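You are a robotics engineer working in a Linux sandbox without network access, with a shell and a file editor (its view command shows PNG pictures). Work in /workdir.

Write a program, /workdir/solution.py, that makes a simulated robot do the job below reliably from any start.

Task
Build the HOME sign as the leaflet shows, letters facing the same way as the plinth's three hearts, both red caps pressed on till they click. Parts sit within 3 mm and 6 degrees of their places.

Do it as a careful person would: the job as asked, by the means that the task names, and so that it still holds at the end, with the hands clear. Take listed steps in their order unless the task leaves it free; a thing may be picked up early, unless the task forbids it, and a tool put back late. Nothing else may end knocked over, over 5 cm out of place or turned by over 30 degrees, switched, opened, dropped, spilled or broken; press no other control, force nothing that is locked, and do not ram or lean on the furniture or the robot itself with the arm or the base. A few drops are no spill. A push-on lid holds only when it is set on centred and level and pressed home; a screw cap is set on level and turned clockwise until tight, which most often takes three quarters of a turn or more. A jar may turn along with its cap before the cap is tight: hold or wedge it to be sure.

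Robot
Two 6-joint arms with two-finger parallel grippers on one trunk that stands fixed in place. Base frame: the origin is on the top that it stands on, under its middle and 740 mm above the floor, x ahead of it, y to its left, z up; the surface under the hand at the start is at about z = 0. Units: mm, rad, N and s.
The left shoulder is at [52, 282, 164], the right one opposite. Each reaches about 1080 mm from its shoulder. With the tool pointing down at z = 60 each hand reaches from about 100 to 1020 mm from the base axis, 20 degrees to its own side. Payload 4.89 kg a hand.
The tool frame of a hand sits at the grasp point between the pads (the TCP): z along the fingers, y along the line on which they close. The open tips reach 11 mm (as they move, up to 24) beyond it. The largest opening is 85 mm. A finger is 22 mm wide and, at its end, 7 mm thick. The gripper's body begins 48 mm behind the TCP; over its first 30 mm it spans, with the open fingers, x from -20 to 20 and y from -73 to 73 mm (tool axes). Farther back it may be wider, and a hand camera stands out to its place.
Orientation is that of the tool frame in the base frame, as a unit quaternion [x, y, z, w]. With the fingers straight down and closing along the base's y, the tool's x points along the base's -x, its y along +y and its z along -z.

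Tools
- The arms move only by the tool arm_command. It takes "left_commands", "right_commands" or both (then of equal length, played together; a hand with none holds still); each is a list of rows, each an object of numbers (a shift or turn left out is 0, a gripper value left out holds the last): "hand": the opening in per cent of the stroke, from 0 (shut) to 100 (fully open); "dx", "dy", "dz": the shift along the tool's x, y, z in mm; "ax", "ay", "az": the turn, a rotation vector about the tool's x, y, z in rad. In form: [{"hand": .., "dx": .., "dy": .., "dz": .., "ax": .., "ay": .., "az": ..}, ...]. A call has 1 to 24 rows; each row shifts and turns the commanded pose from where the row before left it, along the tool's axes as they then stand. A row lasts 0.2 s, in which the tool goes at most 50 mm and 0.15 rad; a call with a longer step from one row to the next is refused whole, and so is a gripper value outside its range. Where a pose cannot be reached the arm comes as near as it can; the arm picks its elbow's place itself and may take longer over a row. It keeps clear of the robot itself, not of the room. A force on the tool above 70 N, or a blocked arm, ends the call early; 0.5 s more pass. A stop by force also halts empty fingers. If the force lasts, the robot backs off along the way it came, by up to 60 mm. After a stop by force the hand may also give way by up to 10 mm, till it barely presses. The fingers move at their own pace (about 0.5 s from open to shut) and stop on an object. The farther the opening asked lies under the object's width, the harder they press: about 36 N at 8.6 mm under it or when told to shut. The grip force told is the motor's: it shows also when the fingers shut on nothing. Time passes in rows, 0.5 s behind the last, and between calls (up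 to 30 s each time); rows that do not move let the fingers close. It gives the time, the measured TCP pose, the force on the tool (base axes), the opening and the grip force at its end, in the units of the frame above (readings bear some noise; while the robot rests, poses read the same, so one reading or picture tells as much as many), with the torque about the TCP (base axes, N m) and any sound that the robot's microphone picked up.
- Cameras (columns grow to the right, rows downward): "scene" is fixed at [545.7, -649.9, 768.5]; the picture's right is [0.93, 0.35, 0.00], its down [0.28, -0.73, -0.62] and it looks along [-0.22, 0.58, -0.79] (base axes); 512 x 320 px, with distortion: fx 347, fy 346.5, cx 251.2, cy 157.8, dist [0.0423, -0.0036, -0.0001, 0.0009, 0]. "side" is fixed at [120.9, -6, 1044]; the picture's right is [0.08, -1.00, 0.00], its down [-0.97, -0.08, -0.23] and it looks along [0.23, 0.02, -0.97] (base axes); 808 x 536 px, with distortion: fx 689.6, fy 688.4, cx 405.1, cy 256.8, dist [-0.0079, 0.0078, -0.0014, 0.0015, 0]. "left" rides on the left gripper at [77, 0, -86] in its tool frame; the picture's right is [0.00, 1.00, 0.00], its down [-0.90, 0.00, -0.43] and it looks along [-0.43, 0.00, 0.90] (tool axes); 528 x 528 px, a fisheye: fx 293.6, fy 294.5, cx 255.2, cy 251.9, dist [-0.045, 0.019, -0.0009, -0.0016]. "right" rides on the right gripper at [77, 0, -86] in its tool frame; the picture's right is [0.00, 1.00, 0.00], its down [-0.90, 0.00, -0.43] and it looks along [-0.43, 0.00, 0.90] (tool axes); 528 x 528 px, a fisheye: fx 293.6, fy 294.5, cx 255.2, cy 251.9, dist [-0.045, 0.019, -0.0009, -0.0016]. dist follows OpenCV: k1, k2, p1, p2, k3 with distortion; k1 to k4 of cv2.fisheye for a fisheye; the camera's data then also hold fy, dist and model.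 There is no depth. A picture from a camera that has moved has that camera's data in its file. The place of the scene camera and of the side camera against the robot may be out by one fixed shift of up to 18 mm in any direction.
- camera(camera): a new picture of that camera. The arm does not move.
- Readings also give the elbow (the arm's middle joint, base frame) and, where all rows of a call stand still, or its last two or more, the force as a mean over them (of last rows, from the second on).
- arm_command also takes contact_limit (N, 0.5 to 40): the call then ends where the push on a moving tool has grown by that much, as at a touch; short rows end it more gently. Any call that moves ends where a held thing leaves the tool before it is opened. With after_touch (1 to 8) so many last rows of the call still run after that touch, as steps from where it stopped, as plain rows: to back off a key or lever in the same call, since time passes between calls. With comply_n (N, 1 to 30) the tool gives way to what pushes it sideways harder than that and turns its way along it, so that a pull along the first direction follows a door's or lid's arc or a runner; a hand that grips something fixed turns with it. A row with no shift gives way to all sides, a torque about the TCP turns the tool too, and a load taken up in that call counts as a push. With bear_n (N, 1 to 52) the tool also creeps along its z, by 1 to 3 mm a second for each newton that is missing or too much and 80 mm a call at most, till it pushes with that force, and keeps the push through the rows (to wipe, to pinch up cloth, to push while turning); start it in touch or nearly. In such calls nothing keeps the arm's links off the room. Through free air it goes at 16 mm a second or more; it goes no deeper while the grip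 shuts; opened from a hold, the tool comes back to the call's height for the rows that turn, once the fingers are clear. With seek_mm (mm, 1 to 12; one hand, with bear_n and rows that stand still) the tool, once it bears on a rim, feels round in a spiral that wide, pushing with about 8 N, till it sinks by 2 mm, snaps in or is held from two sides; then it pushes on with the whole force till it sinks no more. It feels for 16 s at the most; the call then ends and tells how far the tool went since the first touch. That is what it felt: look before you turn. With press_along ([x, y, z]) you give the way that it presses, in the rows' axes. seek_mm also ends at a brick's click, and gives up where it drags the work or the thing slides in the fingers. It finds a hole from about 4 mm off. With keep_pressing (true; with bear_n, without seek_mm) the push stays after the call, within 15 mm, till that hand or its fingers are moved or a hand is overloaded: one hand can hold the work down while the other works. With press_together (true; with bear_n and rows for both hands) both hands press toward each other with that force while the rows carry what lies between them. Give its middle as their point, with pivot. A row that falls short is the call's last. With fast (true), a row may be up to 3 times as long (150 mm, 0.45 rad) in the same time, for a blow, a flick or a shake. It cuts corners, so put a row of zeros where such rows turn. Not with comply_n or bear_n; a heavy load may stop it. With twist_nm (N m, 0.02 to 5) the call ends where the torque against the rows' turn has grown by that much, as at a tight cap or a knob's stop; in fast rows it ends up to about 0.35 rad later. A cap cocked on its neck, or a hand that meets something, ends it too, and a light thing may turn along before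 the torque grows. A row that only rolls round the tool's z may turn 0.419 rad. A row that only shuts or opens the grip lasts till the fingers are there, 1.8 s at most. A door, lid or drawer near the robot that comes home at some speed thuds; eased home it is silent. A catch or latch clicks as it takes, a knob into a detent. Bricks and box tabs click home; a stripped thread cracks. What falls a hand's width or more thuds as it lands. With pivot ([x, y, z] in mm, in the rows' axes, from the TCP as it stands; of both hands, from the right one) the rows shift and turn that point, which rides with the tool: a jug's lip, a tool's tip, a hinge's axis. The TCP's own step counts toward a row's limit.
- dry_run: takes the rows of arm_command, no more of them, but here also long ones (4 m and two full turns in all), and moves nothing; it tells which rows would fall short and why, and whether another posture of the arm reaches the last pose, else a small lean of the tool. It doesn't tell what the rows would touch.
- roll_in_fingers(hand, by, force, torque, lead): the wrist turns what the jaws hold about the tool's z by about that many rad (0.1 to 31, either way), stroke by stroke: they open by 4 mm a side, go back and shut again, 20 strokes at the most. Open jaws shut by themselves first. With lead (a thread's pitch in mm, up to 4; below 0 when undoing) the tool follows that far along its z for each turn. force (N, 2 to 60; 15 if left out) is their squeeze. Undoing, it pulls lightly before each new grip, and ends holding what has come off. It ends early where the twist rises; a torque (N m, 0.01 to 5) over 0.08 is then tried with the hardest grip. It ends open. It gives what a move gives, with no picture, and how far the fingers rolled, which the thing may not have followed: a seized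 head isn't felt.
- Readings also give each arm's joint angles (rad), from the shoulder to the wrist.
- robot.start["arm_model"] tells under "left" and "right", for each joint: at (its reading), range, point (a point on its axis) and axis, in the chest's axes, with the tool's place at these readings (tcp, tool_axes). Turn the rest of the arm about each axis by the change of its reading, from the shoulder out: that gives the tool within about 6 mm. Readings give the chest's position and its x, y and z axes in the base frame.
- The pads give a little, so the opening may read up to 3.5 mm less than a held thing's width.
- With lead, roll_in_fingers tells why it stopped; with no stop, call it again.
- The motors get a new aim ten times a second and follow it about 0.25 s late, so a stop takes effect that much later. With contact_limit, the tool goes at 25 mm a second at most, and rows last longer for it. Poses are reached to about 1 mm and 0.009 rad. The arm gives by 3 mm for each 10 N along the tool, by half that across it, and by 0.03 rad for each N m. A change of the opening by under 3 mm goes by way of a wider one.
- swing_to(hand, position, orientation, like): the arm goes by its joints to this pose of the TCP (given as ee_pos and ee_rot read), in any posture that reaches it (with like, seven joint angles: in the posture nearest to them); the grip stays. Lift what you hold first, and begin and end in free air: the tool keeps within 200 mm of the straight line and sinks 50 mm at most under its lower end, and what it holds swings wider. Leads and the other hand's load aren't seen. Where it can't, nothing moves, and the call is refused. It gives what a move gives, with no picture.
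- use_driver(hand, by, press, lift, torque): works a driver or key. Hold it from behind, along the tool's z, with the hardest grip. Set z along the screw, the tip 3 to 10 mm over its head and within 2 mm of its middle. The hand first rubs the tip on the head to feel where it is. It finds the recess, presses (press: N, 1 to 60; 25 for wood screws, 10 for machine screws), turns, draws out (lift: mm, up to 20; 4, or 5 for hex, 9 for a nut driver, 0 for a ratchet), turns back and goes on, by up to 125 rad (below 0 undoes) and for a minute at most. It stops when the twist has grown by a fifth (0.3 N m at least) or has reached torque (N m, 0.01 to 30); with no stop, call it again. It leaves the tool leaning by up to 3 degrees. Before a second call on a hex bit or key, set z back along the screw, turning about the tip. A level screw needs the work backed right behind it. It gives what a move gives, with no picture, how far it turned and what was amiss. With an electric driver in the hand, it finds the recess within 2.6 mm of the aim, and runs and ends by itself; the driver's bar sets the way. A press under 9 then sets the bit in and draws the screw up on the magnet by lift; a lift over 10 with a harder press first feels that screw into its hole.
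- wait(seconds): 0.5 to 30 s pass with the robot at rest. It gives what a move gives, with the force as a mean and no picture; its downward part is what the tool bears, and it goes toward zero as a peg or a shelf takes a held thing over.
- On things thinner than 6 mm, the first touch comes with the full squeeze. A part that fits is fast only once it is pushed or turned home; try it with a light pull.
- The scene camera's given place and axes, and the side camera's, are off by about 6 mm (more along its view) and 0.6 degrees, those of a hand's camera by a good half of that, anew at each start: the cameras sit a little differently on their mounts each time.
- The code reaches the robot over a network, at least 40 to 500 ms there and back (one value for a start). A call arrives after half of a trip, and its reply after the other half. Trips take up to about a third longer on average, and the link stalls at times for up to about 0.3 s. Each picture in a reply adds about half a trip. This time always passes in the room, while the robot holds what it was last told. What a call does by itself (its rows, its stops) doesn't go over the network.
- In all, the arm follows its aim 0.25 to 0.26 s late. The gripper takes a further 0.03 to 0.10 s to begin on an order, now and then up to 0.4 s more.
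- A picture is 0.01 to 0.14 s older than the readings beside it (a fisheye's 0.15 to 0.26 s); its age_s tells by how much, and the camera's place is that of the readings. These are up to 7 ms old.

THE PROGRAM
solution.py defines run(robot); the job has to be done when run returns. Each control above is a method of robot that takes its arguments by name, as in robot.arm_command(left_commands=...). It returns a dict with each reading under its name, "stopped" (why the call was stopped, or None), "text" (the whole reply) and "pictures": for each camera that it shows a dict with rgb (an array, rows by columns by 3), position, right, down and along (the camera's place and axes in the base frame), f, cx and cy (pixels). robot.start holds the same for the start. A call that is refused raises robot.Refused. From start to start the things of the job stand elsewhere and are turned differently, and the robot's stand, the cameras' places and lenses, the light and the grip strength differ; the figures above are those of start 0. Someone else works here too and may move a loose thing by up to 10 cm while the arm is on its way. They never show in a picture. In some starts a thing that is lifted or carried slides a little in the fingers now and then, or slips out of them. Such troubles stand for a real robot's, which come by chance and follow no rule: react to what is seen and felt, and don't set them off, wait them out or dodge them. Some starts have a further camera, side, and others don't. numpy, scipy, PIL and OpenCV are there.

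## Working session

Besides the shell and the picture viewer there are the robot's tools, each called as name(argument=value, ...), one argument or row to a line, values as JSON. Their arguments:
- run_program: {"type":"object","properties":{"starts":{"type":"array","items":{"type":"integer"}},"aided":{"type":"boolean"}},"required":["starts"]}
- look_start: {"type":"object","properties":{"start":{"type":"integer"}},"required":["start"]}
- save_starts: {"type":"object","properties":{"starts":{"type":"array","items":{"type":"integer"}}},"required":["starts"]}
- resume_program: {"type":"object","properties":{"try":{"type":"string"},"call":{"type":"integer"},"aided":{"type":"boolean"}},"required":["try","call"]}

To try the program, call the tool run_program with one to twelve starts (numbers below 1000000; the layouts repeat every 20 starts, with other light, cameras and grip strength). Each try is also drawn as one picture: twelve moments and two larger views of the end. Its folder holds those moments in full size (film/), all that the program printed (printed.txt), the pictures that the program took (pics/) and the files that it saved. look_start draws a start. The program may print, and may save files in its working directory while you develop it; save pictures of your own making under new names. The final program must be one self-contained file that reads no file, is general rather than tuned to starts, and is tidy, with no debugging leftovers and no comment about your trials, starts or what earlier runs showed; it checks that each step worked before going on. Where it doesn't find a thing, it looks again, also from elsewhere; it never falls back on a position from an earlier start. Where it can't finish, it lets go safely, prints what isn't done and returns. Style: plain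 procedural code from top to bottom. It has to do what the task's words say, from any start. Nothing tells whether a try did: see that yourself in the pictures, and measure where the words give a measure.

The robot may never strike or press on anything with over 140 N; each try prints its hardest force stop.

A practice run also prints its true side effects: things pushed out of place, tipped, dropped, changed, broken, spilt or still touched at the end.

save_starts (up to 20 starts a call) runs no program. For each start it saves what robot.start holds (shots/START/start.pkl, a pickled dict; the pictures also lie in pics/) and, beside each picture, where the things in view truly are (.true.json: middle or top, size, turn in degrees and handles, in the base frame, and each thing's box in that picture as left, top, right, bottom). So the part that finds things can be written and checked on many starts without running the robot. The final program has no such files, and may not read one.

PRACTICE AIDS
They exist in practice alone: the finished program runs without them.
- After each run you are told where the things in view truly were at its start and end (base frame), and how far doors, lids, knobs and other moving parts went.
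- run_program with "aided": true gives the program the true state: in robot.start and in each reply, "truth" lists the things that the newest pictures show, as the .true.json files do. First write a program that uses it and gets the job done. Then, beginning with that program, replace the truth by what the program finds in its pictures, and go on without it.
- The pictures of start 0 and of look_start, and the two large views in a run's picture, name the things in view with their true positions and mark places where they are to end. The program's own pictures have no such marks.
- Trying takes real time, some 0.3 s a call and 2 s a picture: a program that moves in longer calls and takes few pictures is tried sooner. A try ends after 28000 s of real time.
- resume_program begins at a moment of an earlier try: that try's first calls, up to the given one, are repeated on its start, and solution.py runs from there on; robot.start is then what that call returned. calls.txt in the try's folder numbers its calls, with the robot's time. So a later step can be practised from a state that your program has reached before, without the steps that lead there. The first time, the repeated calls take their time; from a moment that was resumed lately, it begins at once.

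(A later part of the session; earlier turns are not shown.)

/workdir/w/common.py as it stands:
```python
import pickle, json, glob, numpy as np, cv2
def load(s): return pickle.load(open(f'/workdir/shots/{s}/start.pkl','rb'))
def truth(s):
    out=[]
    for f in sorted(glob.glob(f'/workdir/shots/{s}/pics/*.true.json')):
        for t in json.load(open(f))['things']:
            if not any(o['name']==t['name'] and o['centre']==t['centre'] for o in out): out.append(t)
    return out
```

run_program(
  starts=[0],
  aided=true,
)

```text
start 0: the program ran to its end; ended at 39 s after 34 calls; force stops 0; side effects: none; picture: runs/003_start0/film.png
truly, at the start (base frame, mm): sign plinth middle [315.0, -43.0, 50.0], turned -90.0 degrees; black letter block middle [346.0, 219.0, 27.0], turned -91.0 degrees; white letter block middle [355.0, 322.0, 27.0], turned 76.0 degrees; blue letter block middle [477.0, 31.0, 22.0], turned 43.0 degrees; purple letter block middle [435.0, 158.0, 27.0], turned -37.0 degrees; sign rail middle [379.0, -346.0, 19.0], turned 37.0 degrees; red dowel cap middle [427.0, -69.0, 10.0], turned -30.0 degrees; red dowel cap middle [231.0, -95.0, 10.0], turned 62.0 degrees; sign leaflet middle [639.0, -76.0, 133.0], turned -89.0 degrees; letter tray middle [361.0, 244.0, 8.0], turned -90.0 degrees
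truly, at the end (base frame, mm): sign plinth middle [315.0, -43.0, 50.0], turned -90.0 degrees; black letter block middle [346.0, 219.0, 27.0], turned -91.0 degrees; white letter block middle [355.0, 322.0, 27.0], turned 76.0 degrees; blue letter block middle [477.0, 31.0, 22.0], turned 43.0 degrees; purple letter block middle [435.0, 158.0, 27.0], turned -37.0 degrees; sign rail middle [379.0, -346.0, 19.0], turned 37.0 degrees; red dowel cap middle [427.0, -69.0, 10.0], turned -30.0 degrees; red dowel cap middle [231.0, -95.0, 10.0], turned 62.0 degrees; rail tray middle [338.0, -386.0, 8.0], turned -100.0 degrees; letter tray middle [361.0, 244.0, 8.0], turned -90.0 degrees; sign leaflet middle [639.0, -76.0, 133.0], turned -89.0 degrees
}, {'name': 'rail tray', 'centre': [338.0, -386.0, 8.0], 'size': [280.0, 320.0, 16.0], 'yaw': -100.0, 'tilt': 0, 'foot_top_z': [0.0, 16.0]}, {'name': 'sign leaflet', 'centre': [639.0, -76.0, 133.0], 'size': [420.0, 193.0, 265.0], 'yaw': -89.0, 'tilt': 0, 'foot_top_z': [0.0, 265.0]}], 'pictures': {}}
left hand would fall short: row 2 (row 2: joint 6 at its end (1 is at the shoulder); short by 1.0 mm and 0.838 rad; another posture of the arm reaches the last pose)
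move left [346. 219. 110.] 6 real 0.6027374267578125 5.4 [] None [-1.5 -1.   0.1] [0.002 0.    0.   ]
cam real 0.8970146179199219 
move left [346. 219. 110.] 12 real 1.201406717300415 8.5 [] None [ 0.4 -0.9  1.1] [ 1.12634453e-06  2.82884986e-03 -2.03252428e-03]
cam real 0.9439635276794434 
move left [346. 219. 110.] 12 real 1.0483551025390625 11.6 [] None [ 0.2 -0.6  0.6] [0. 0. 0.]
cam real 0.9717669486999512 
move left [346. 219. 110.] 12 real 1.0526576042175293 14.6 [] None [0.1 2.2 0.6] [-0.00141273 -0.00424383  0.00203252]
cam real 0.8953499794006348 
move left [346. 219. 200.] 12 real 1.0253815650939941 17.7 [] None [-0.4 -0.8  0.7] [-0.00399999  0.          0.00399999]
move right [315. -43. 150.] 8 real 0.8363528251647949 19.9 [] None [ 0.4  0.  -2.6] [-0.00599998  0.          0.        ]
cam real 0.8139691352844238 
move right [315. -43. 150.] 12 real 0.971707820892334 22.9 [] None [ 1.2 -1.6  1.2] [0.00424495 0.00424157 0.006454  ]
cam real 1.5198030471801758 
move right [280. -43. 130.] 12 real 0.907599687576294 26.1 [] None [-0.1 -0.4 -0.1] [ 0.         -0.00599995 -0.00799993]
cam real 0.8494727611541748 
move right [315. -43. 150.] 12 real 0.9598822593688965 29.2 [] None [-0.7 -0.6 -0.3] [0.00282459 0.00565482 0.0006171 ]
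cam real 0.944566011428833 
move right [427. -69. 130.] 12 real 0.9661805629730225 32.3 [] None [0.1 1.7 2.2] [ 0.         -0.00799995  0.00399997]
cam real 0.831690788269043 
move right [427. -69.  50.] 2 real 0.35753726959228516 33.4 [] None [-1.3 -1.8 -3.4] [-0.00399999  0.002       0.002     ]
cam real 0.8084344863891602 
move right [427. -69. 150.] 3 real 0.4949493408203125 34.7 [] None [1.9 2.7 2.2] [ 0.00599995  0.00199998 -0.00799993]
cam real 0.886765718460083 
move right [ 379. -346.  150.] 7 real 0.5696930885314941 36.9 [] None [3.1 1.  3.6] [-0.00399999 -0.00199999  0.00399999]
cam real 0.8093950748443604 
move right [ 379. -346.   90.] 5 real 0.6018524169921875 38.6 [] None [-1.8 -3.5 -3.5] [0.00315323 0.00317379 0.0017263 ]
cam real 0.8370485305786133
```

```bash
cd /workdir; ls -R runs/003_start0 | head -70; head -c 4500 runs/003_start0/printed.txt | cut -c1-900; cat runs/003_start0/calls.txt | head -8 | cut -c1-300; grep -n "fall short\|reach" runs/003_start0/printed.txt | cut -c1-400
```

```text
runs/003_start0:
calls.txt
film
film.png
pics
printed.txt
shots.pkl
solution.py

runs/003_start0/film:
00_0s.png
01_5s.png
02_5s.png
03_12s.png
04_18s.png
05_18s.png
06_23s.png
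07_23s.png
08_29s.png
09_35s.png
10_35s.png
11_39s.png

runs/003_start0/pics:
000_left.json
000_left.png
000_right.json
000_right.png
000_scene.json
000_scene.png
000_side.json
000_side.png
002_left.json
002_left.png
004_right.json
004_right.png
010_left.json
010_left.png
012_left.json
012_left.png
015_left.json
015_left.png
017_left.json
017_left.png
021_right.json
021_right.png
024_right.json
024_right.png
026_right.json
026_right.png
029_right.json
029_right.png
031_right.json
031_right.png
033_right.json
033_right.png
036_right.json
036_right.png
038_right.json
038_right.png
040_right.json
040_right.png
[{'name': 'sign plinth', 'centre': [315.0, -43.0, 50.0], 'size': [240.0, 85.0, 99.0], 'yaw': -90.0, 'tilt': 0, 'foot_top_z': [0.0, 99.0]}, {'name': 'black letter block', 'centre': [346.0, 219.0, 27.0], 'size': [44.0, 44.0, 44.0], 'yaw': -91.0, 'tilt': 0, 'foot_top_z': [5.0, 49.0]}, {'name': 'white letter block', 'centre': [355.0, 322.0, 27.0], 'size': [44.0, 44.0, 44.0], 'yaw': 76.0, 'tilt': 0, 'foot_top_z': [5.0, 49.0]}, {'name': 'blue letter block', 'centre': [477.0, 31.0, 22.0], 'size': [44.0, 44.0, 44.0], 'yaw': 43.0, 'tilt': 0, 'foot_top_z': [0.0, 44.0]}, {'name': 'purple letter block', 'centre': [435.0, 158.0, 27.0], 'size': [44.0, 44.0, 44.0], 'yaw': -37.0, 'tilt': 0, 'foot_top_z': [5.0, 49.0]}, {'name': 'sign rail', 'centre': [379.0, -346.0, 19.0], 'size': [216.0, 26.0, 12.0], 'yaw': 37.0, 'tilt': 0, 'foot_top_z': [13.0, 25.0]}, {'name': 'red dowel cap', 'centre': [427.0, -69.0, 
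move left [400. 250. 330.] 3 real 0.9017441272735596 1.3 [] None [ 0.1  1.9 -1.4] [ 0.         -0.00399999  0.        ]
time_s: 1.3
left_ee_pos: [400.1, 251.9, 328.6]
left_ee_rot: [0.0, 1.0, 0.0, 0.002]
left_contact_force: [-0.1, 0.2, -0.4]
left_ft_torque: [-0.01, -0.02, -0.02]
left_grip_width: 85.1
left_gripper_force: 0.0
left_joint angles: [0.099, -0.33, 0.0, 1.89, 1.564, 1.571, 0.099]
left_elbow: [-77.6, 425.7, 567.6]
right_ee_pos: [555.8, -76.3, 335.6]
right_ee_rot: [0.0, 1.0, 0.0, 0.0]
right_contact_force: [0.7, 0.2, 0.7]
right_ft_torque: [-0.01, -0.01, -0.03]
right_grip_width: 85.3
right_gripper_force: 0.0
right_joint angles: [0.382, 0.229, 0.0, 1.344, 1.573, 1.571, 0.382]
right_elbow: [145.7, -377.0, 576.5]
left joints allow a turn about the tool's z of: [3.142, -2.967]
chest position: [0.1, -0.0, 164.0]
chest axes: [[1.0, 0.0, 0.0], [0.0, 1.0, 0.0], [0.0, 0.0, 1.0]]
dict_keys(['stopped', 'text', 'time_s', 'left_ee_pos', 'left_ee_rot', 'left_contact_force', 'left_ft_torque', 'left_grip_width', 'left_gripper_force', 'left_joint angles', 'left_elbow', 'right_ee_pos', 'right_ee_rot', 'right_contact_force', 'right_ft_torque', 'right_grip_width', 'right_gripper_force', 'right_joint angles', 'right_elbow', "left joints allow a turn about the tool's z of", 'chest position', 'chest axes', 'truth', 'pictures'])
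cam real 0.9416773319244385 {'stopped': None, 'text': 'taken', 'taken': ''}
move right [ 400. -300.  330.] 7 real 0.8321800231933594 3.4 [] None [-1.4  1.4  0.7] [ 0.00599997 -0.00399998  0.        ]
cam real 0.8156449794769287 
left hand would fall short: row 1 (row 1: the arm would meet the robot's body; short by 108.0 mm and 0.0 rad; no clear posture reaches the last pose from here; it does with the tool turned by [0.0, 0.524, 0.0] rad about the base axes)
{'stopped': None, 'text': 'left hand would fall short: row 1 (row 1: the arm would meet the other arm; short by 82.0 mm and 0.0 rad; no clear posture reaches the last pose from here; it does with the tool turned by [-0.524, 0.0, 0.0] rad about the base axes)', 'left hand would fall short': 'row 1 (row 1: the arm would meet the other arm; short by 82.0 mm and 0.0 rad; no clear posture reaches the last pose from here; it does with the tool turned by [-0.524, 0.0, 0.0] rad about the base axes)', 'truth': [{'name': 'sign plinth', 'centre': [315.0, -43.0, 50.0], 'size': [240.0, 85.0, 99.0], 'yaw': -90.0, 'tilt': 0, 'foot_top_z': [0.0, 99.0]}, {'name': 'black letter block', 'centre': [346.0, 219.0, 27.0], 'size': [44.0, 44.0, 44.0], 'yaw': -91.0, 'tilt': 0, 'foot_top_z': [5.0, 49.0]}, {'name': 'white letter b
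1 1.3 s arm_command
2 1.4 s camera
3 3.4 s arm_command
4 3.4 s camera
5 3.5 s dry_run
6 3.6 s dry_run
7 3.7 s dry_run
8 5.4 s arm_command
28:left hand would fall short: row 1 (row 1: the arm would meet the robot's body; short by 108.0 mm and 0.0 rad; no clear posture reaches the last pose from here; it does with the tool turned by [0.0, 0.524, 0.0] rad about the base axes)
29:{'stopped': None, 'text': 'left hand would fall short: row 1 (row 1: the arm would meet the other arm; short by 82.0 mm and 0.0 rad; no clear posture reaches the last pose from here; it does with the tool turned by [-0.524, 0.0, 0.0] rad about the base axes)', 'left hand would fall short': 'row 1 (row 1: the arm would meet the other arm; short by 82.0 mm and 0.0 rad; no clear posture reaches th
30:left hand would fall short: row 2 (row 2: joint 6 at its end (1 is at the shoulder); short by 1.0 mm and 0.838 rad; another posture of the arm reaches the last pose)
```

```bash
cd /workdir/w; python3 -c "
from common import *
S=pickle.load(open('../runs/003_start0/shots.pkl','rb'))
ims=[s['pic']['rgb'][...,::-1] for s in S]
print(len(ims))
sel=[0,1,2,3,6,8,10,11,14]
cv2.imwrite('a.png',np.vstack([np.hstack([ims[i][:400] for i in sel[3*k:3*k+3]]) for k in range(3)]))
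for s in S:
    p,R=s['pose']; c=s['pic']
    C=np.array([c['right'],c['down'],c['along']]).T
    print(s['h'],p,(R.T@(c['position']-p)).round(2),(R.T@C).round(4).ravel(),c['age_s'])
"
```

```text
15
left [400.1 251.9 328.6] [ 76.46   0.1  -86.21] [-1.500e-03 -9.033e-01 -4.290e-01  1.000e+00 -6.000e-04 -2.400e-03
  1.900e-03 -4.290e-01  9.033e-01] 0.223
right [ 398.6 -298.6  330.7] [ 76.76   0.72 -86.3 ] [-1.600e-03 -9.034e-01 -4.288e-01  1.000e+00  6.000e-04 -4.900e-03
  4.700e-03 -4.288e-01  9.034e-01] 0.184
left [344.5 218.  110.1] [ 76.6    0.37 -86.3 ] [-2.100e-03 -9.028e-01 -4.300e-01  1.000e+00 -7.000e-04 -3.500e-03
  2.900e-03 -4.300e-01  9.028e-01] 0.21
left [346.4 218.1 111.1] [ 76.7   -0.17 -86.  ] [-2.100e-03 -9.033e-01 -4.290e-01  1.000e+00 -2.000e-03 -8.000e-04
 -2.000e-04 -4.290e-01  9.033e-01] 0.219
left [346.2 218.4 110.6] [ 76.8   0.4 -86. ] [-1.900e-03 -9.025e-01 -4.307e-01  1.000e+00 -7.000e-04 -2.900e-03
  2.300e-03 -4.307e-01  9.025e-01] 0.227
left [346.1 221.2 110.6] [ 7.678e+01  8.000e-02 -8.581e+01] [-2.600e-03 -9.013e-01 -4.330e-01  1.000e+00 -2.500e-03 -8.000e-04
 -4.000e-04 -4.330e-01  9.013e-01] 0.209
right [315.4 -43.  147.4] [ 76.6    0.38 -86.5 ] [-2.100e-03 -9.025e-01 -4.307e-01  1.000e+00 -1.800e-03 -1.300e-03
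  3.000e-04 -4.307e-01  9.025e-01] 0.189
right [316.2 -44.6 151.2] [ 76.24   0.3  -86.22] [-0.0036 -0.904  -0.4275  1.     -0.0026 -0.0029  0.0014 -0.4275  0.904 ] 0.184
right [279.9 -43.4 129.9] [ 76.89   0.18 -86.06] [-1.600e-03 -9.025e-01 -4.307e-01  1.000e+00 -9.000e-04 -1.900e-03
  1.300e-03 -4.307e-01  9.025e-01] 0.203
right [314.3 -43.6 149.7] [ 7.734e+01 -8.000e-02 -8.658e+01] [-2.000e-04 -9.016e-01 -4.325e-01  1.000e+00 -7.000e-04  9.000e-04
 -1.200e-03 -4.326e-01  9.016e-01] 0.175
right [427.1 -67.3 132.2] [ 76.71   0.71 -86.32] [-0.0032 -0.9032 -0.4293  1.     -0.0016 -0.0039  0.0029 -0.4293  0.9032] 0.181
right [425.7 -70.8  46.6] [ 77.07   0.41 -85.85] [-0.0026 -0.9024 -0.4309  1.     -0.0013 -0.0031  0.0023 -0.4308  0.9025] 0.199
right [428.9 -66.3 152.2] [ 76.68   0.4  -85.84] [-2.4000e-03 -9.0320e-01 -4.2940e-01  1.0001e+00 -8.0000e-04 -4.0000e-03
  3.2000e-03 -4.2930e-01  9.0310e-01] 0.182
right [ 382.1 -345.   153.6] [ 76.83   0.46 -86.36] [-0.003  -0.9028 -0.4303  1.     -0.0014 -0.0038  0.0027 -0.4303  0.9027] 0.2
right [ 377.2 -349.5   86.5] [ 76.6    0.29 -86.55] [-0.0039 -0.9032 -0.4293  1.     -0.0027 -0.0037  0.0021 -0.4294  0.9031] 0.178
```

View /workdir/w/a.png

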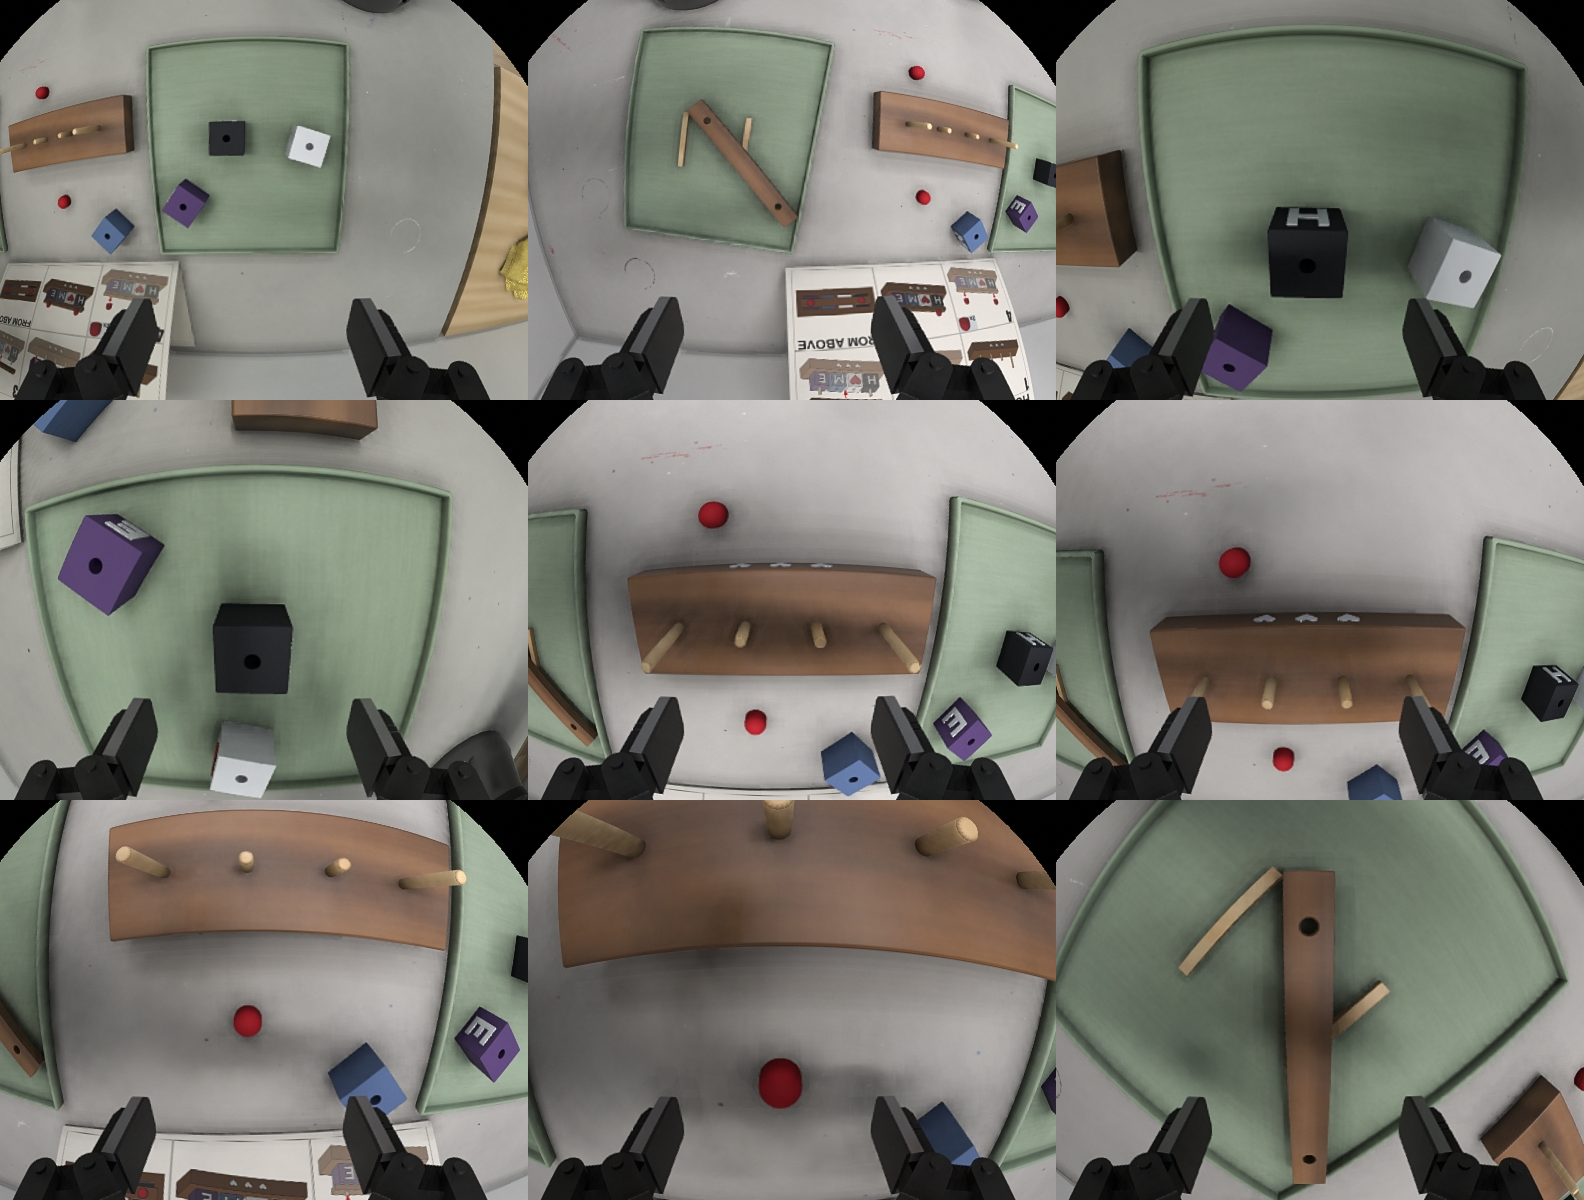

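```bash
cd /workdir/w; python3 -c "
from common import *
from scipy.spatial.transform import Rotation as Rot
np.set_printoptions(suppress=True,linewidth=200)
ims=[]
for s in range(20):
    d=load(s); o=[]
    for h in ('left','right'):
        c=d['pictures'][h]; p=np.array(d[h+'_ee_pos']); R=Rot.from_quat(d[h+'_ee_rot']).as_matrix()
        C=np.array([c['right'],c['down'],c['along']]).T
        N=np.array([[0,1,0],[-.9026,0,-.4305],[-.4305,0,.9026]]).T
        m=d['arm_model'][h]
        o+= [(R.T@(c['position']-p)).round(1), Rot.from_matrix(R.T@C@N.T).as_rotvec().round(4), (np.array(m['tcp'])+[0,0,164]-p).round(1)]
        ims.append(cv2.resize(c['rgb'][285:345,120:390,::-1],None,fx=1.4,fy=1.4))
    print(s,*o)
cv2.imwrite('a.png',np.vstack([np.hstack(ims[4*k:4*k+4]) for k in range(10)]))
for s in (0,5,16): print(load(s)['arm_model']['left']['point'][0],load(s)['arm_model']['right']['point'][0], load(s)['arm_model']['left']['range'])
"
```

```text
0 [ 76.9   0.2 -86. ] [0.0021 0.0001 0.0018] [-0.1  0.   0. ] [ 76.7   0.6 -86.2] [ 0.002  -0.      0.0019] [0.  0.1 0.1]
1 [ 76.9   0.6 -85.9] [-0.0002  0.0006 -0.0006] [-0.1  0.1  0.1] [ 77.1   0.5 -86.1] [-0.0008  0.0004 -0.0001] [ 0.1  0.  -0.1]
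2 [ 76.6  -0.3 -86. ] [ 0.0015  0.001  -0.0027] [ 0.2 -0.3 -0.1] [ 76.7  -0.6 -86.4] [ 0.0011  0.0002 -0.0024] [-0.5 -0.4  0. ]
3 [ 76.7   0.3 -86.3] [-0.0004 -0.0004 -0.0016] [-0.1  0.1  0.2] [ 76.7   0.4 -86.2] [-0.0011 -0.0004 -0.0014] [ 0.  -0.1  0. ]
4 [ 77.2   0.4 -86.2] [-0.0007  0.001  -0.0008] [-0.1  0.   0.2] [ 77.3   0.2 -86.5] [-0.0007  0.0008 -0.0006] [-0.1 -0.1  0. ]
5 [ 76.6   0.1 -86. ] [ 0.0013  0.0002 -0.0001] [-0.1 -0.1  0.1] [ 76.6   0.5 -86.6] [ 0.0011  0.0003 -0.0001] [0.  0.  0.1]
6 [ 77.4   0.1 -86.2] [-0.0001  0.0012  0.0018] [-0.1 -0.1  0.2] [ 76.8   0.5 -86.3] [-0.0003  0.0013  0.0019] [-0.1 -0.1 -0.1]
7 [ 77.2   0.2 -86.1] [ 0.0007 -0.     -0.0005] [-0.1 -0.1  0.1] [ 77.5   0.  -86.5] [-0.0002  0.0001 -0.0007] [0.  0.  0.1]
8 [ 76.5   0.  -86. ] [ 0.0003 -0.0001 -0.001 ] [0.  0.1 0. ] [ 76.4   0.4 -86.4] [-0.     -0.0008 -0.0009] [0.1 0.  0.2]
9 [ 77.2   0.1 -85.8] [ 0.0009 -0.0007 -0.    ] [-0.1 -0.1 -0.1] [ 77.3   0.5 -86.4] [ 0.0001 -0.0001  0.0001] [0.  0.2 0. ]
10 [ 77.1  -0.3 -86.3] [ 0.      0.0008 -0.0022] [ 0.  -0.4  0.2] [ 76.9  -0.5 -86.5] [-0.0001  0.0004 -0.0019] [ 0.1 -0.3  0.3]
11 [ 77.9  -0.4 -85.6] [ 0.0014 -0.0016 -0.001 ] [-0.1 -0.3  0.1] [ 76.5   0.1 -86.2] [ 0.0001 -0.0016  0.0003] [-0.1 -0.2  0. ]
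12 [ 77.   -0.1 -86.2] [-0.0008  0.0001 -0.0007] [ 0.  -0.1  0.3] [ 77.6   0.3 -86.3] [-0.001   0.0004 -0.0004] [-0.2  0.1 -0.1]
13 [ 77.1  -0.2 -86.4] [ 0.0002  0.0002 -0.0013] [ 0.  -0.1  0.1] [ 77.   -0.7 -86.3] [-0.0002  0.0005 -0.0011] [ 0.1 -0.1  0. ]
14 [ 77.2  -0.1 -86.1] [-0.0001 -0.0005 -0.0007] [-0.1 -0.2 -0.1] [ 77.2  -0.6 -86.4] [-0.0013 -0.0013 -0.0005] [ 0.  -0.3  0.2]
15 [ 76.6   0.  -86.1] [ 0.0027 -0.0007  0.    ] [-0.1  0.1  0.1] [ 76.4   0.3 -86.5] [ 0.0022 -0.0009  0.0001] [-0.1  0.   0.1]
16 [ 77.2  -0.2 -86. ] [-0.0016 -0.0002  0.0004] [-0.1  0.  -0.1] [ 77.1  -0.6 -86.3] [-0.0016 -0.0001  0.0003] [ 0.  -0.2 -0.1]
17 [ 76.6  -0.4 -85.7] [ 0.001  -0.0009  0.0012] [ 0.  -0.1 -0.1] [ 76.2  -0.3 -86.2] [ 0.0008 -0.0011  0.0011] [0.1 0.1 0. ]
18 [ 76.5   0.  -86.2] [-0.0003  0.0005 -0.0011] [ 0.1 -0.1  0.2] [ 76.2   0.  -86.1] [ 0.      0.0003 -0.0007] [-0.1  0.   0. ]
19 [ 77.1   0.3 -86.1] [-0.0003  0.0001 -0.0008] [0.  0.1 0.2] [ 77.4   0.4 -86.4] [ 0.0003  0.001  -0.001 ] [0.  0.1 0. ]
[60.0, 420.0, 0.0] [60.0, -420.0, 0.0] [[-2.96706, 2.96706], [-1.65806, 1.95477], [0.0, 0.0], [0.03491, 2.86234], [-1.15192, 4.76475], [-2.96706, 2.96706], [-3.05433, 3.05433]]
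[60.0, 420.0, 0.0] [60.0, -420.0, 0.0] [[-2.96706, 2.96706], [-1.65806, 1.95477], [0.0, 0.0], [0.03491, 2.86234], [-1.15192, 4.76475], [-2.96706, 2.96706], [-3.05433, 3.05433]]
[60.0, 420.0, 0.0] [60.0, -420.0, 0.0] [[-2.96706, 2.96706], [-1.65806, 1.95477], [0.0, 0.0], [0.03491, 2.86234], [-1.15192, 4.76475], [-2.96706, 2.96706], [-3.05433, 3.05433]]
```

View /workdir/w/a.png

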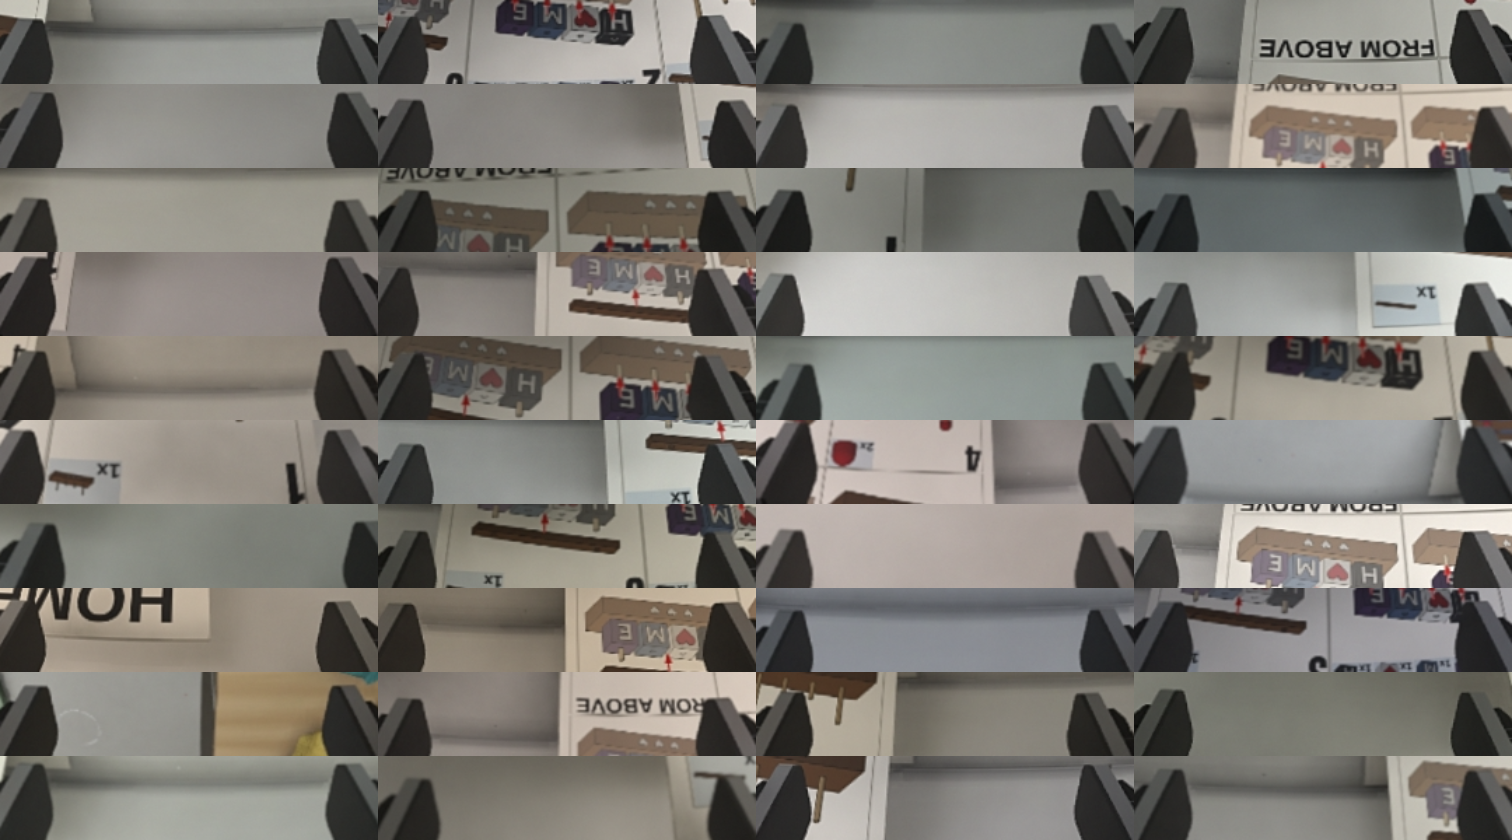

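```bash
cd /workdir; cat > w/mv.py <<'E'
import numpy as np, time, pickle
from scipy.spatial.transform import Rotation as Rot
np.set_printoptions(suppress=True, linewidth=200, precision=4)
def down(yaw):
    return Rot.from_euler('z', yaw).as_matrix() @ np.diag([-1., 1, -1])
class Bot:
    def __init__(s, robot):
        s.r=robot; s.st=robot.start; s.shots=[]
    def pose(s,h):
        return np.array(s.st[h+'_ee_pos']), Rot.from_quat(s.st[h+'_ee_rot']).as_matrix()
    def rows(s,p0,R0,p,R,step=45):
        rv = Rot.from_matrix(R0.T @ R).as_rotvec()
        n = int(max(np.linalg.norm(p-p0)/step, np.linalg.norm(rv)/0.14, 0)) + 1
        rows = []
        for i in range(n):
            Ri = R0 @ Rot.from_rotvec(rv*i/n).as_matrix()
            d = Ri.T @ (p-p0)/n
            rows.append(dict(dx=d[0], dy=d[1], dz=d[2], ax=rv[0]/n, ay=rv[1]/n, az=rv[2]/n))
        return rows
    def cmd(s,h,rows,**kw):
        for i in range(0,len(rows),24):
            s.st = s.r.arm_command(**{h+'_commands': rows[i:i+24]}, **kw)
        return s.st
    def move(s,h,p,R,still=2,step=45,**kw):
        p=np.array(p,float)
        s.cmd(h,s.rows(*s.pose(h),p,R,step)+[dict(dx=0)]*still,**kw)
        return s.st
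    def err(s,h,p,R):
        q,Q=s.pose(h); return (q-p).round(2), Rot.from_matrix(Q@R.T).as_rotvec().round(4)
    def shot(s,h,tag=''):
        r = s.r.camera(camera=h)
        s.shots.append(dict(h=h, pic=r['pictures'][h], pose=s.pose(h), truth=r.get('truth'), tag=tag, st={k:v for k,v in s.st.items() if k not in('pictures','truth')}))
    def save(s):
        pickle.dump(s.shots, open('shots.pkl', 'wb'))
E
cat > solution.py <<'E'
import sys; sys.path.insert(0,'/workdir/w')
from mv import *
def run(robot):
    b=Bot(robot)
    h='right'; p=np.array([400.,-200,200]); R=down(0)
    b.move(h,p,R,still=0); print('move',*b.err(h,p,R))
    for i in range(3):
        b.st=robot.wait(seconds=0.5); print('wait',*b.err(h,p,R))
    for i in range(3):
        b.cmd(h,[dict(dx=0)]); print('zero',*b.err(h,p,R))
    for d in (0.3,0.3,0.3,0.3,-0.3,-0.3,-0.3,-0.3,1,-1,2,-2):
        b.cmd(h,[dict(dy=d),dict(dx=0)]); print('dy',d,*b.err(h,p,R))
    for d in (0.3,0.3,0.3,0.3,-0.3,-0.3,-0.3,-0.3,1,-1,2,-2):
        b.cmd(h,[dict(dx=d),dict(dx=0)]); print('dx',d,*b.err(h,p,R))
    for d in (0.003,0.003,0.003,-0.003,-0.003,-0.003):
        b.cmd(h,[dict(az=d),dict(dx=0)]); print('az',d,*b.err(h,p,R))
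    for p,yaw in (([300,-100,160],0.5),([420,-300,120],-0.4),([400,-200,220],0)):
        p=np.array(p,float); R=down(yaw)
        for i in range(4):
            b.move(h,p,R,still=1); print('iter',i,*b.err(h,p,R))
    b.move('left',[450,450,330],down(0))
    c=np.array([315.,-43,0])
    for yaw,off,z,tilt in ((0,[-30,0],150,0),(0,[30,0],130,0),(1.57,[0,0],170,0),(2.6,[0,0],150,0),(1.0,[-20,-60],140,0),(0,[-40,0],150,0.4),(-1.57,[0,0],170,0),(-2.6,[0,0],150,0),(-1.0,[-20,60],140,0),(0,[0,0],260,0)):
        R=down(yaw)@Rot.from_rotvec([0,-tilt,0]).as_matrix()
        b.move(h,c+[*off,z],R,still=3); b.shot(h,'plinth')
    for c,z,tag in (([427,-69],70,'cap'),([477,31],100,'blue'),([379,-346],130,'rail')):
        for yaw in (0,1.57,0.5,-1.57):
            b.move(h,[*c,max(z,b.pose(h)[0][2])],down(yaw),still=0)
            b.move(h,[*c,z+(60 if yaw==0.5 else 0)],down(yaw),still=3); b.shot(h,tag)
        b.move(h,[*c,160],down(0),still=0)
    b.move(h,[450,-450,330],down(0))
    b.save()
    res={}
    for h,sg in (('left',1),('right',-1)):
        p0,R0=b.pose(h)
        for y in range(-600,601,50):
            line=''
            for x in range(100,551,50):
                if h=='right' and y%100: continue
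                p=np.array([x,y*sg,40.]); up=p+[0,0,130]
                d=R0.T@(up-p0)
                t=robot.dry_run(**{h+'_commands':[dict(dx=d[0],dy=d[1],dz=d[2]),dict(dz=130)]})['text']
                res[h,x,y]=t
                line+=' '+('.' if 'short' not in t else 'B' if 'body' in t else 'O' if 'other arm' in t else 'J' if 'joint' in t else 'X')+('p' if 'another posture' in t else ' ')
            if line: print(h,'%5d'%(y*sg),line)
    pickle.dump(res,open('reach.pkl','wb'))
E
```

```text
(no output)
```

run_program(
  starts=[0],
)

```text
start 0: the program ran to its end; ended at 168 s after 490 calls; force stops 0; side effects: none; picture: runs/004_start0/film.png
truly, at the start (base frame, mm): sign plinth middle [315.0, -43.0, 50.0], turned -90.0 degrees; black letter block middle [346.0, 219.0, 27.0], turned -91.0 degrees; white letter block middle [355.0, 322.0, 27.0], turned 76.0 degrees; blue letter block middle [477.0, 31.0, 22.0], turned 43.0 degrees; purple letter block middle [435.0, 158.0, 27.0], turned -37.0 degrees; sign rail middle [379.0, -346.0, 19.0], turned 37.0 degrees; red dowel cap middle [427.0, -69.0, 10.0], turned -30.0 degrees; red dowel cap middle [231.0, -95.0, 10.0], turned 62.0 degrees; sign leaflet middle [639.0, -76.0, 133.0], turned -89.0 degrees; letter tray middle [361.0, 244.0, 8.0], turned -90.0 degrees
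truly, at the end (base frame, mm): sign plinth middle [315.0, -43.0, 50.0], turned -90.0 degrees; black letter block middle [346.0, 219.0, 27.0], turned -91.0 degrees; white letter block middle [355.0, 322.0, 27.0], turned 76.0 degrees; blue letter block middle [477.0, 31.0, 22.0], turned 43.0 degrees; purple letter block middle [435.0, 158.0, 27.0], turned -37.0 degrees; sign rail middle [379.0, -346.0, 19.0], turned 37.0 degrees; red dowel cap middle [427.0, -69.0, 10.0], turned -30.0 degrees; red dowel cap middle [231.0, -95.0, 10.0], turned 62.0 degrees; rail tray middle [338.0, -386.0, 8.0], turned -100.0 degrees; letter tray middle [361.0, 244.0, 8.0], turned -90.0 degrees
.1 -0.2] [0. 0. 0.]
dx -2 [-0.3 -0.2 -0.4] [0. 0. 0.]
az 0.003 [ 0.6  0.  -0.2] [0. 0. 0.]
az 0.003 [ 0.6  0.  -0.2] [ 0.     0.    -0.008]
az 0.003 [ 0.7  0.  -0.2] [ 0.     0.    -0.008]
az -0.003 [ 0.6  0.  -0.2] [ 0.     0.    -0.008]
az -0.003 [ 0.7  0.  -0.2] [0. 0. 0.]
az -0.003 [ 0.7  0.  -0.2] [0. 0. 0.]
iter 0 [-0.6 -2.2  2.1] [0.     0.     0.0011]
iter 1 [-0.2  0.1 -1. ] [ 0.      0.     -0.0008]
iter 2 [ 0.3  1.  -0.2] [ 0.0019  0.0005 -0.0008]
iter 3 [-0.6  0.4 -0.3] [ 0.0019  0.0005 -0.0008]
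iter 0 [0.8 0.5 3.1] [-0.0031  0.0047  0.0032]
iter 1 [-0.5  0.3 -0.4] [-0.0008 -0.0039 -0.0046]
iter 2 [ 0.9  0.7 -0.5] [-0.0008 -0.0039  0.0032]
iter 3 [-0.4 -0.7 -1.6] [-0.0039  0.0008 -0.0007]
iter 0 [-1.5  1.6  0.2] [ 0.004  0.002 -0.004]
iter 1 [ 0.3 -0.5 -0.6] [0.006 0.002 0.006]
iter 2 [ 0.3 -0.6 -0.7] [-0.004  0.    -0.004]
iter 3 [1.1 0.  0.6] [-0.004  0.     0.006]
left  -600  O  J  J  J  O  X  O  O  J  J 
left  -550  O  J  J  J  O  O  O  O  J  J 
left  -500  O  O  J  J  J  O  O  O  J  J 
left  -450  O  O  O  .  Jp Op O  O  J  J 
left  -400  O  O  O  .  .  .  O  O  J  J 
left  -350  O  O  O  O  .  .  .  Op .  Jp
left  -300  O  O  O  O  .  .  .  .  .  . 
left  -250  O  O  O  O  .  .  .  .  .  . 
left  -200  O  O  O  .  .  .  .  .  .  . 
left  -150  Op Op .  .  .  .  .  .  .  . 
left  -100  .  .  .  .  .  .  .  .  .  . 
left   -50  .  .  .  .  .  .  .  .  .  . 
left     0  B  .  .  .  .  .  .  .  .  . 
left    50  .  .  .  .  .  .  .  .  .  . 
left   100  .  .  .  .  .  .  .  .  .  . 
left   150  .  .  .  .  .  .  .  .  .  . 
left   200  B  .  .  .  .  .  .  .  .  . 
left   250  B  B  B  .  .  .  .  .  .  . 
left   300  B  B  B  B  .  .  .  .  .  . 
left   350  B  B  B  B  .  .  .  .  .  . 
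left   400  B  B  B  B  .  .  .  .  .  . 
left   450  B  B  B  B  .  .  .  .  .  . 
left   500  B  B  B  B  .  .  .  .  .  . 
left   550  B  B  B  B  .  .  .  .  .  . 
left   600  B  B  B  .  .  .  .  .  .  . 
right   600  O  J  J  J  O  O  O  O  J  J 
right   500  O  O  J  J  J  O  O  O  J  J 
right   400  O  O  O  .  .  Op O  O  O  J 
right   300  O  O  O  O  Op .  .  .  .  . 
right   200  O  O  O  .  .  .  .  .  .  . 
right   100  .  .  .  .  .  .  .  .  .  . 
right     0  B  .  .  .  .  .  .  .  .  . 
right  -100  .  .  .  .  .  .  .  .  .  . 
right  -200  B  B  .  .  .  .  .  .  .  . 
right  -300  B  B  B  B  .  .  .  .  .  . 
right  -400  B  B  B  B  .  .  .  .  .  . 
right  -500  B  B  B  B  .  .  .  .  .  . 
right  -600  B  B  B  .  .  .  .  .  .  .
```

```bash
cd /workdir; head -34 runs/004_start0/printed.txt; python3 -c "
import pickle
r=pickle.load(open('runs/004_start0/reach.pkl','rb'))
for k in [('left',250,400),('left',200,400),('left',200,300),('left',150,400),('left',100,0),('left',150,-150),('left',250,-250),('left',300,-450),('left',300,400)]: print(k,r[k])
"
```

```text
move [-1.  -1.3 -2.1] [ 0.004 -0.004  0.   ]
wait [-1.1 -0.8 -2.6] [0. 0. 0.]
wait [-1.1 -0.8 -2.6] [0. 0. 0.]
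wait [-1.1 -0.8 -2.6] [0. 0. 0.]
zero [-1.1 -0.8 -2.6] [0. 0. 0.]
zero [-1.1 -0.8 -2.6] [0. 0. 0.]
zero [-1.1 -0.8 -2.6] [0. 0. 0.]
dy 0.3 [ 0.1 -0.8 -1.3] [0. 0. 0.]
dy 0.3 [ 0.1 -0.8 -1.3] [0. 0. 0.]
dy 0.3 [-0.5  0.3 -1.2] [0. 0. 0.]
dy 0.3 [-0.5  0.3 -1.2] [0. 0. 0.]
dy -0.3 [-0.5  0.3 -1.2] [0. 0. 0.]
dy -0.3 [ 0.7  0.7 -1.3] [0. 0. 0.]
dy -0.3 [ 0.7  0.7 -1.2] [0. 0. 0.]
dy -0.3 [ 0.8 -0.3 -0.3] [0. 0. 0.]
dy 1 [ 0.4  1.3 -0.5] [0. 0. 0.]
dy -1 [-0.7  1.  -0.4] [0. 0. 0.]
dy 2 [ 0.   2.1 -0.4] [0. 0. 0.]
dy -2 [ 0.7  0.4 -0.5] [0. 0. 0.]
dx 0.3 [ 0.7  0.4 -0.6] [0. 0. 0.]
dx 0.3 [-0.1  0.4  0.1] [0. 0. 0.]
dx 0.3 [-0.1  0.4  0.1] [0. 0. 0.]
dx 0.3 [-1.   0.3 -0.1] [0. 0. 0.]
dx -0.3 [-1.   0.3 -0.1] [0. 0. 0.]
dx -0.3 [-0.7 -0.7 -0.2] [0. 0. 0.]
dx -0.3 [-0.7 -0.6 -0.2] [0. 0. 0.]
dx -0.3 [-0.7 -0.6 -0.2] [0. 0. 0.]
dx 1 [-1.3 -0.3 -0.1] [0. 0. 0.]
dx -1 [-0.8 -0.2 -0.1] [0. 0. 0.]
dx 2 [-2.4  0.1 -0.2] [0. 0. 0.]
dx -2 [-0.3 -0.2 -0.4] [0. 0. 0.]
az 0.003 [ 0.6  0.  -0.2] [0. 0. 0.]
az 0.003 [ 0.6  0.  -0.2] [ 0.     0.    -0.008]
az 0.003 [ 0.7  0.  -0.2] [ 0.     0.    -0.008]
('left', 250, 400) left hand would fall short: row 2 (row 2: the arm would meet the robot's body; short by 78.0 mm and 0.0 rad; no clear posture reaches the last pose from here; it does with the tool turned by [-0.192, 0.192, 0.0] rad about the base axes)
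('left', 200, 400) left hand would fall short: row 1, 2 (row 1: the arm would meet the robot's body; short by 47.0 mm and 0.0 rad; no clear posture reaches the last pose from here; it does with the tool turned by [0.0, 0.524, 0.0] rad about the base axes)
('left', 200, 300) left hand would fall short: row 2 (row 2: the arm would meet the robot's body; short by 115.0 mm and 0.0 rad; no clear posture reaches the last pose from here; it does with the tool turned by [0.0, 0.524, 0.0] rad about the base axes)
('left', 150, 400) left hand would fall short: row 1, 2 (row 1: the arm would meet the robot's body; short by 97.0 mm and 0.0 rad; no clear posture reaches the last pose from here)
('left', 100, 0) left hand would fall short: row 2 (row 2: the arm would meet the robot's body; short by 5.0 mm and 0.0 rad; no clear posture reaches the last pose from here; it does with the tool turned by [-0.262, 0.0, 0.0] rad about the base axes)
('left', 150, -150) left hand would fall short: row 1, 2 (row 1: the arm would meet the other arm; short by 10.0 mm and 0.0 rad; another posture of the arm reaches the last pose)
('left', 250, -250) left hand would fall short: row 2 (row 2: the arm would meet the other arm; short by 129.0 mm and 0.0 rad; no clear posture reaches the last pose from here; it does with the tool turned by [-0.524, 0.0, 0.0] rad about the base axes)
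('left', 300, -450) left hand would fall short: row 1 (row 1: joint 3 at its end (1 is at the shoulder); short by 15.0 mm and 0.0 rad; another posture of the arm reaches the last pose)
('left', 300, 400) every row is in reach
```

```bash
cd /workdir/w; python3 -c "
from common import *
S=pickle.load(open('../runs/004_start0/shots.pkl','rb'))
S0=pickle.load(open('../runs/003_start0/shots.pkl','rb'))
def crop(s,x,y,w=130,k=4):
    return cv2.resize(s['pic']['rgb'][y-w//2:y+w//2,x-w//2:x+w//2,::-1],None,fx=k,fy=k,interpolation=cv2.INTER_CUBIC)
a=[crop(S0[11],390,65),crop(S0[11],252,283),crop(S0[14],252,125),crop(S0[2],252,252),crop(S0[10],130,75),crop(S[5],252,160)]
cv2.imwrite('a.png',np.vstack([np.hstack(a[:3]),np.hstack(a[3:])]))
for s in S[:10]: print(s['st']['right_joint angles'])
"
```

```text
[0.723, -0.058, 0.0, 2.159, 2.107, 1.573, 0.728]
[0.634, 0.066, 0.0, 2.094, 2.157, 1.571, 0.639]
[0.675, -0.035, 0.0, 2.065, 2.028, 1.569, -0.895]
[0.681, -0.007, 0.0, 2.1, 2.093, 1.573, -1.925]
[0.585, -0.157, 0.0, 2.265, 2.112, 1.567, -0.414]
[0.913, -0.079, 0.0, 2.313, 2.48, 1.883, 0.873]
[0.675, -0.038, 0.0, 2.075, 2.039, 1.571, 2.246]
[0.677, -0.014, 0.0, 2.096, 2.08, 1.571, 3.061]
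[0.803, 0.099, 0.0, 2.021, 2.124, 1.569, 1.806]
[0.677, -0.113, 0.0, 1.901, 1.789, 1.569, 0.675]
```

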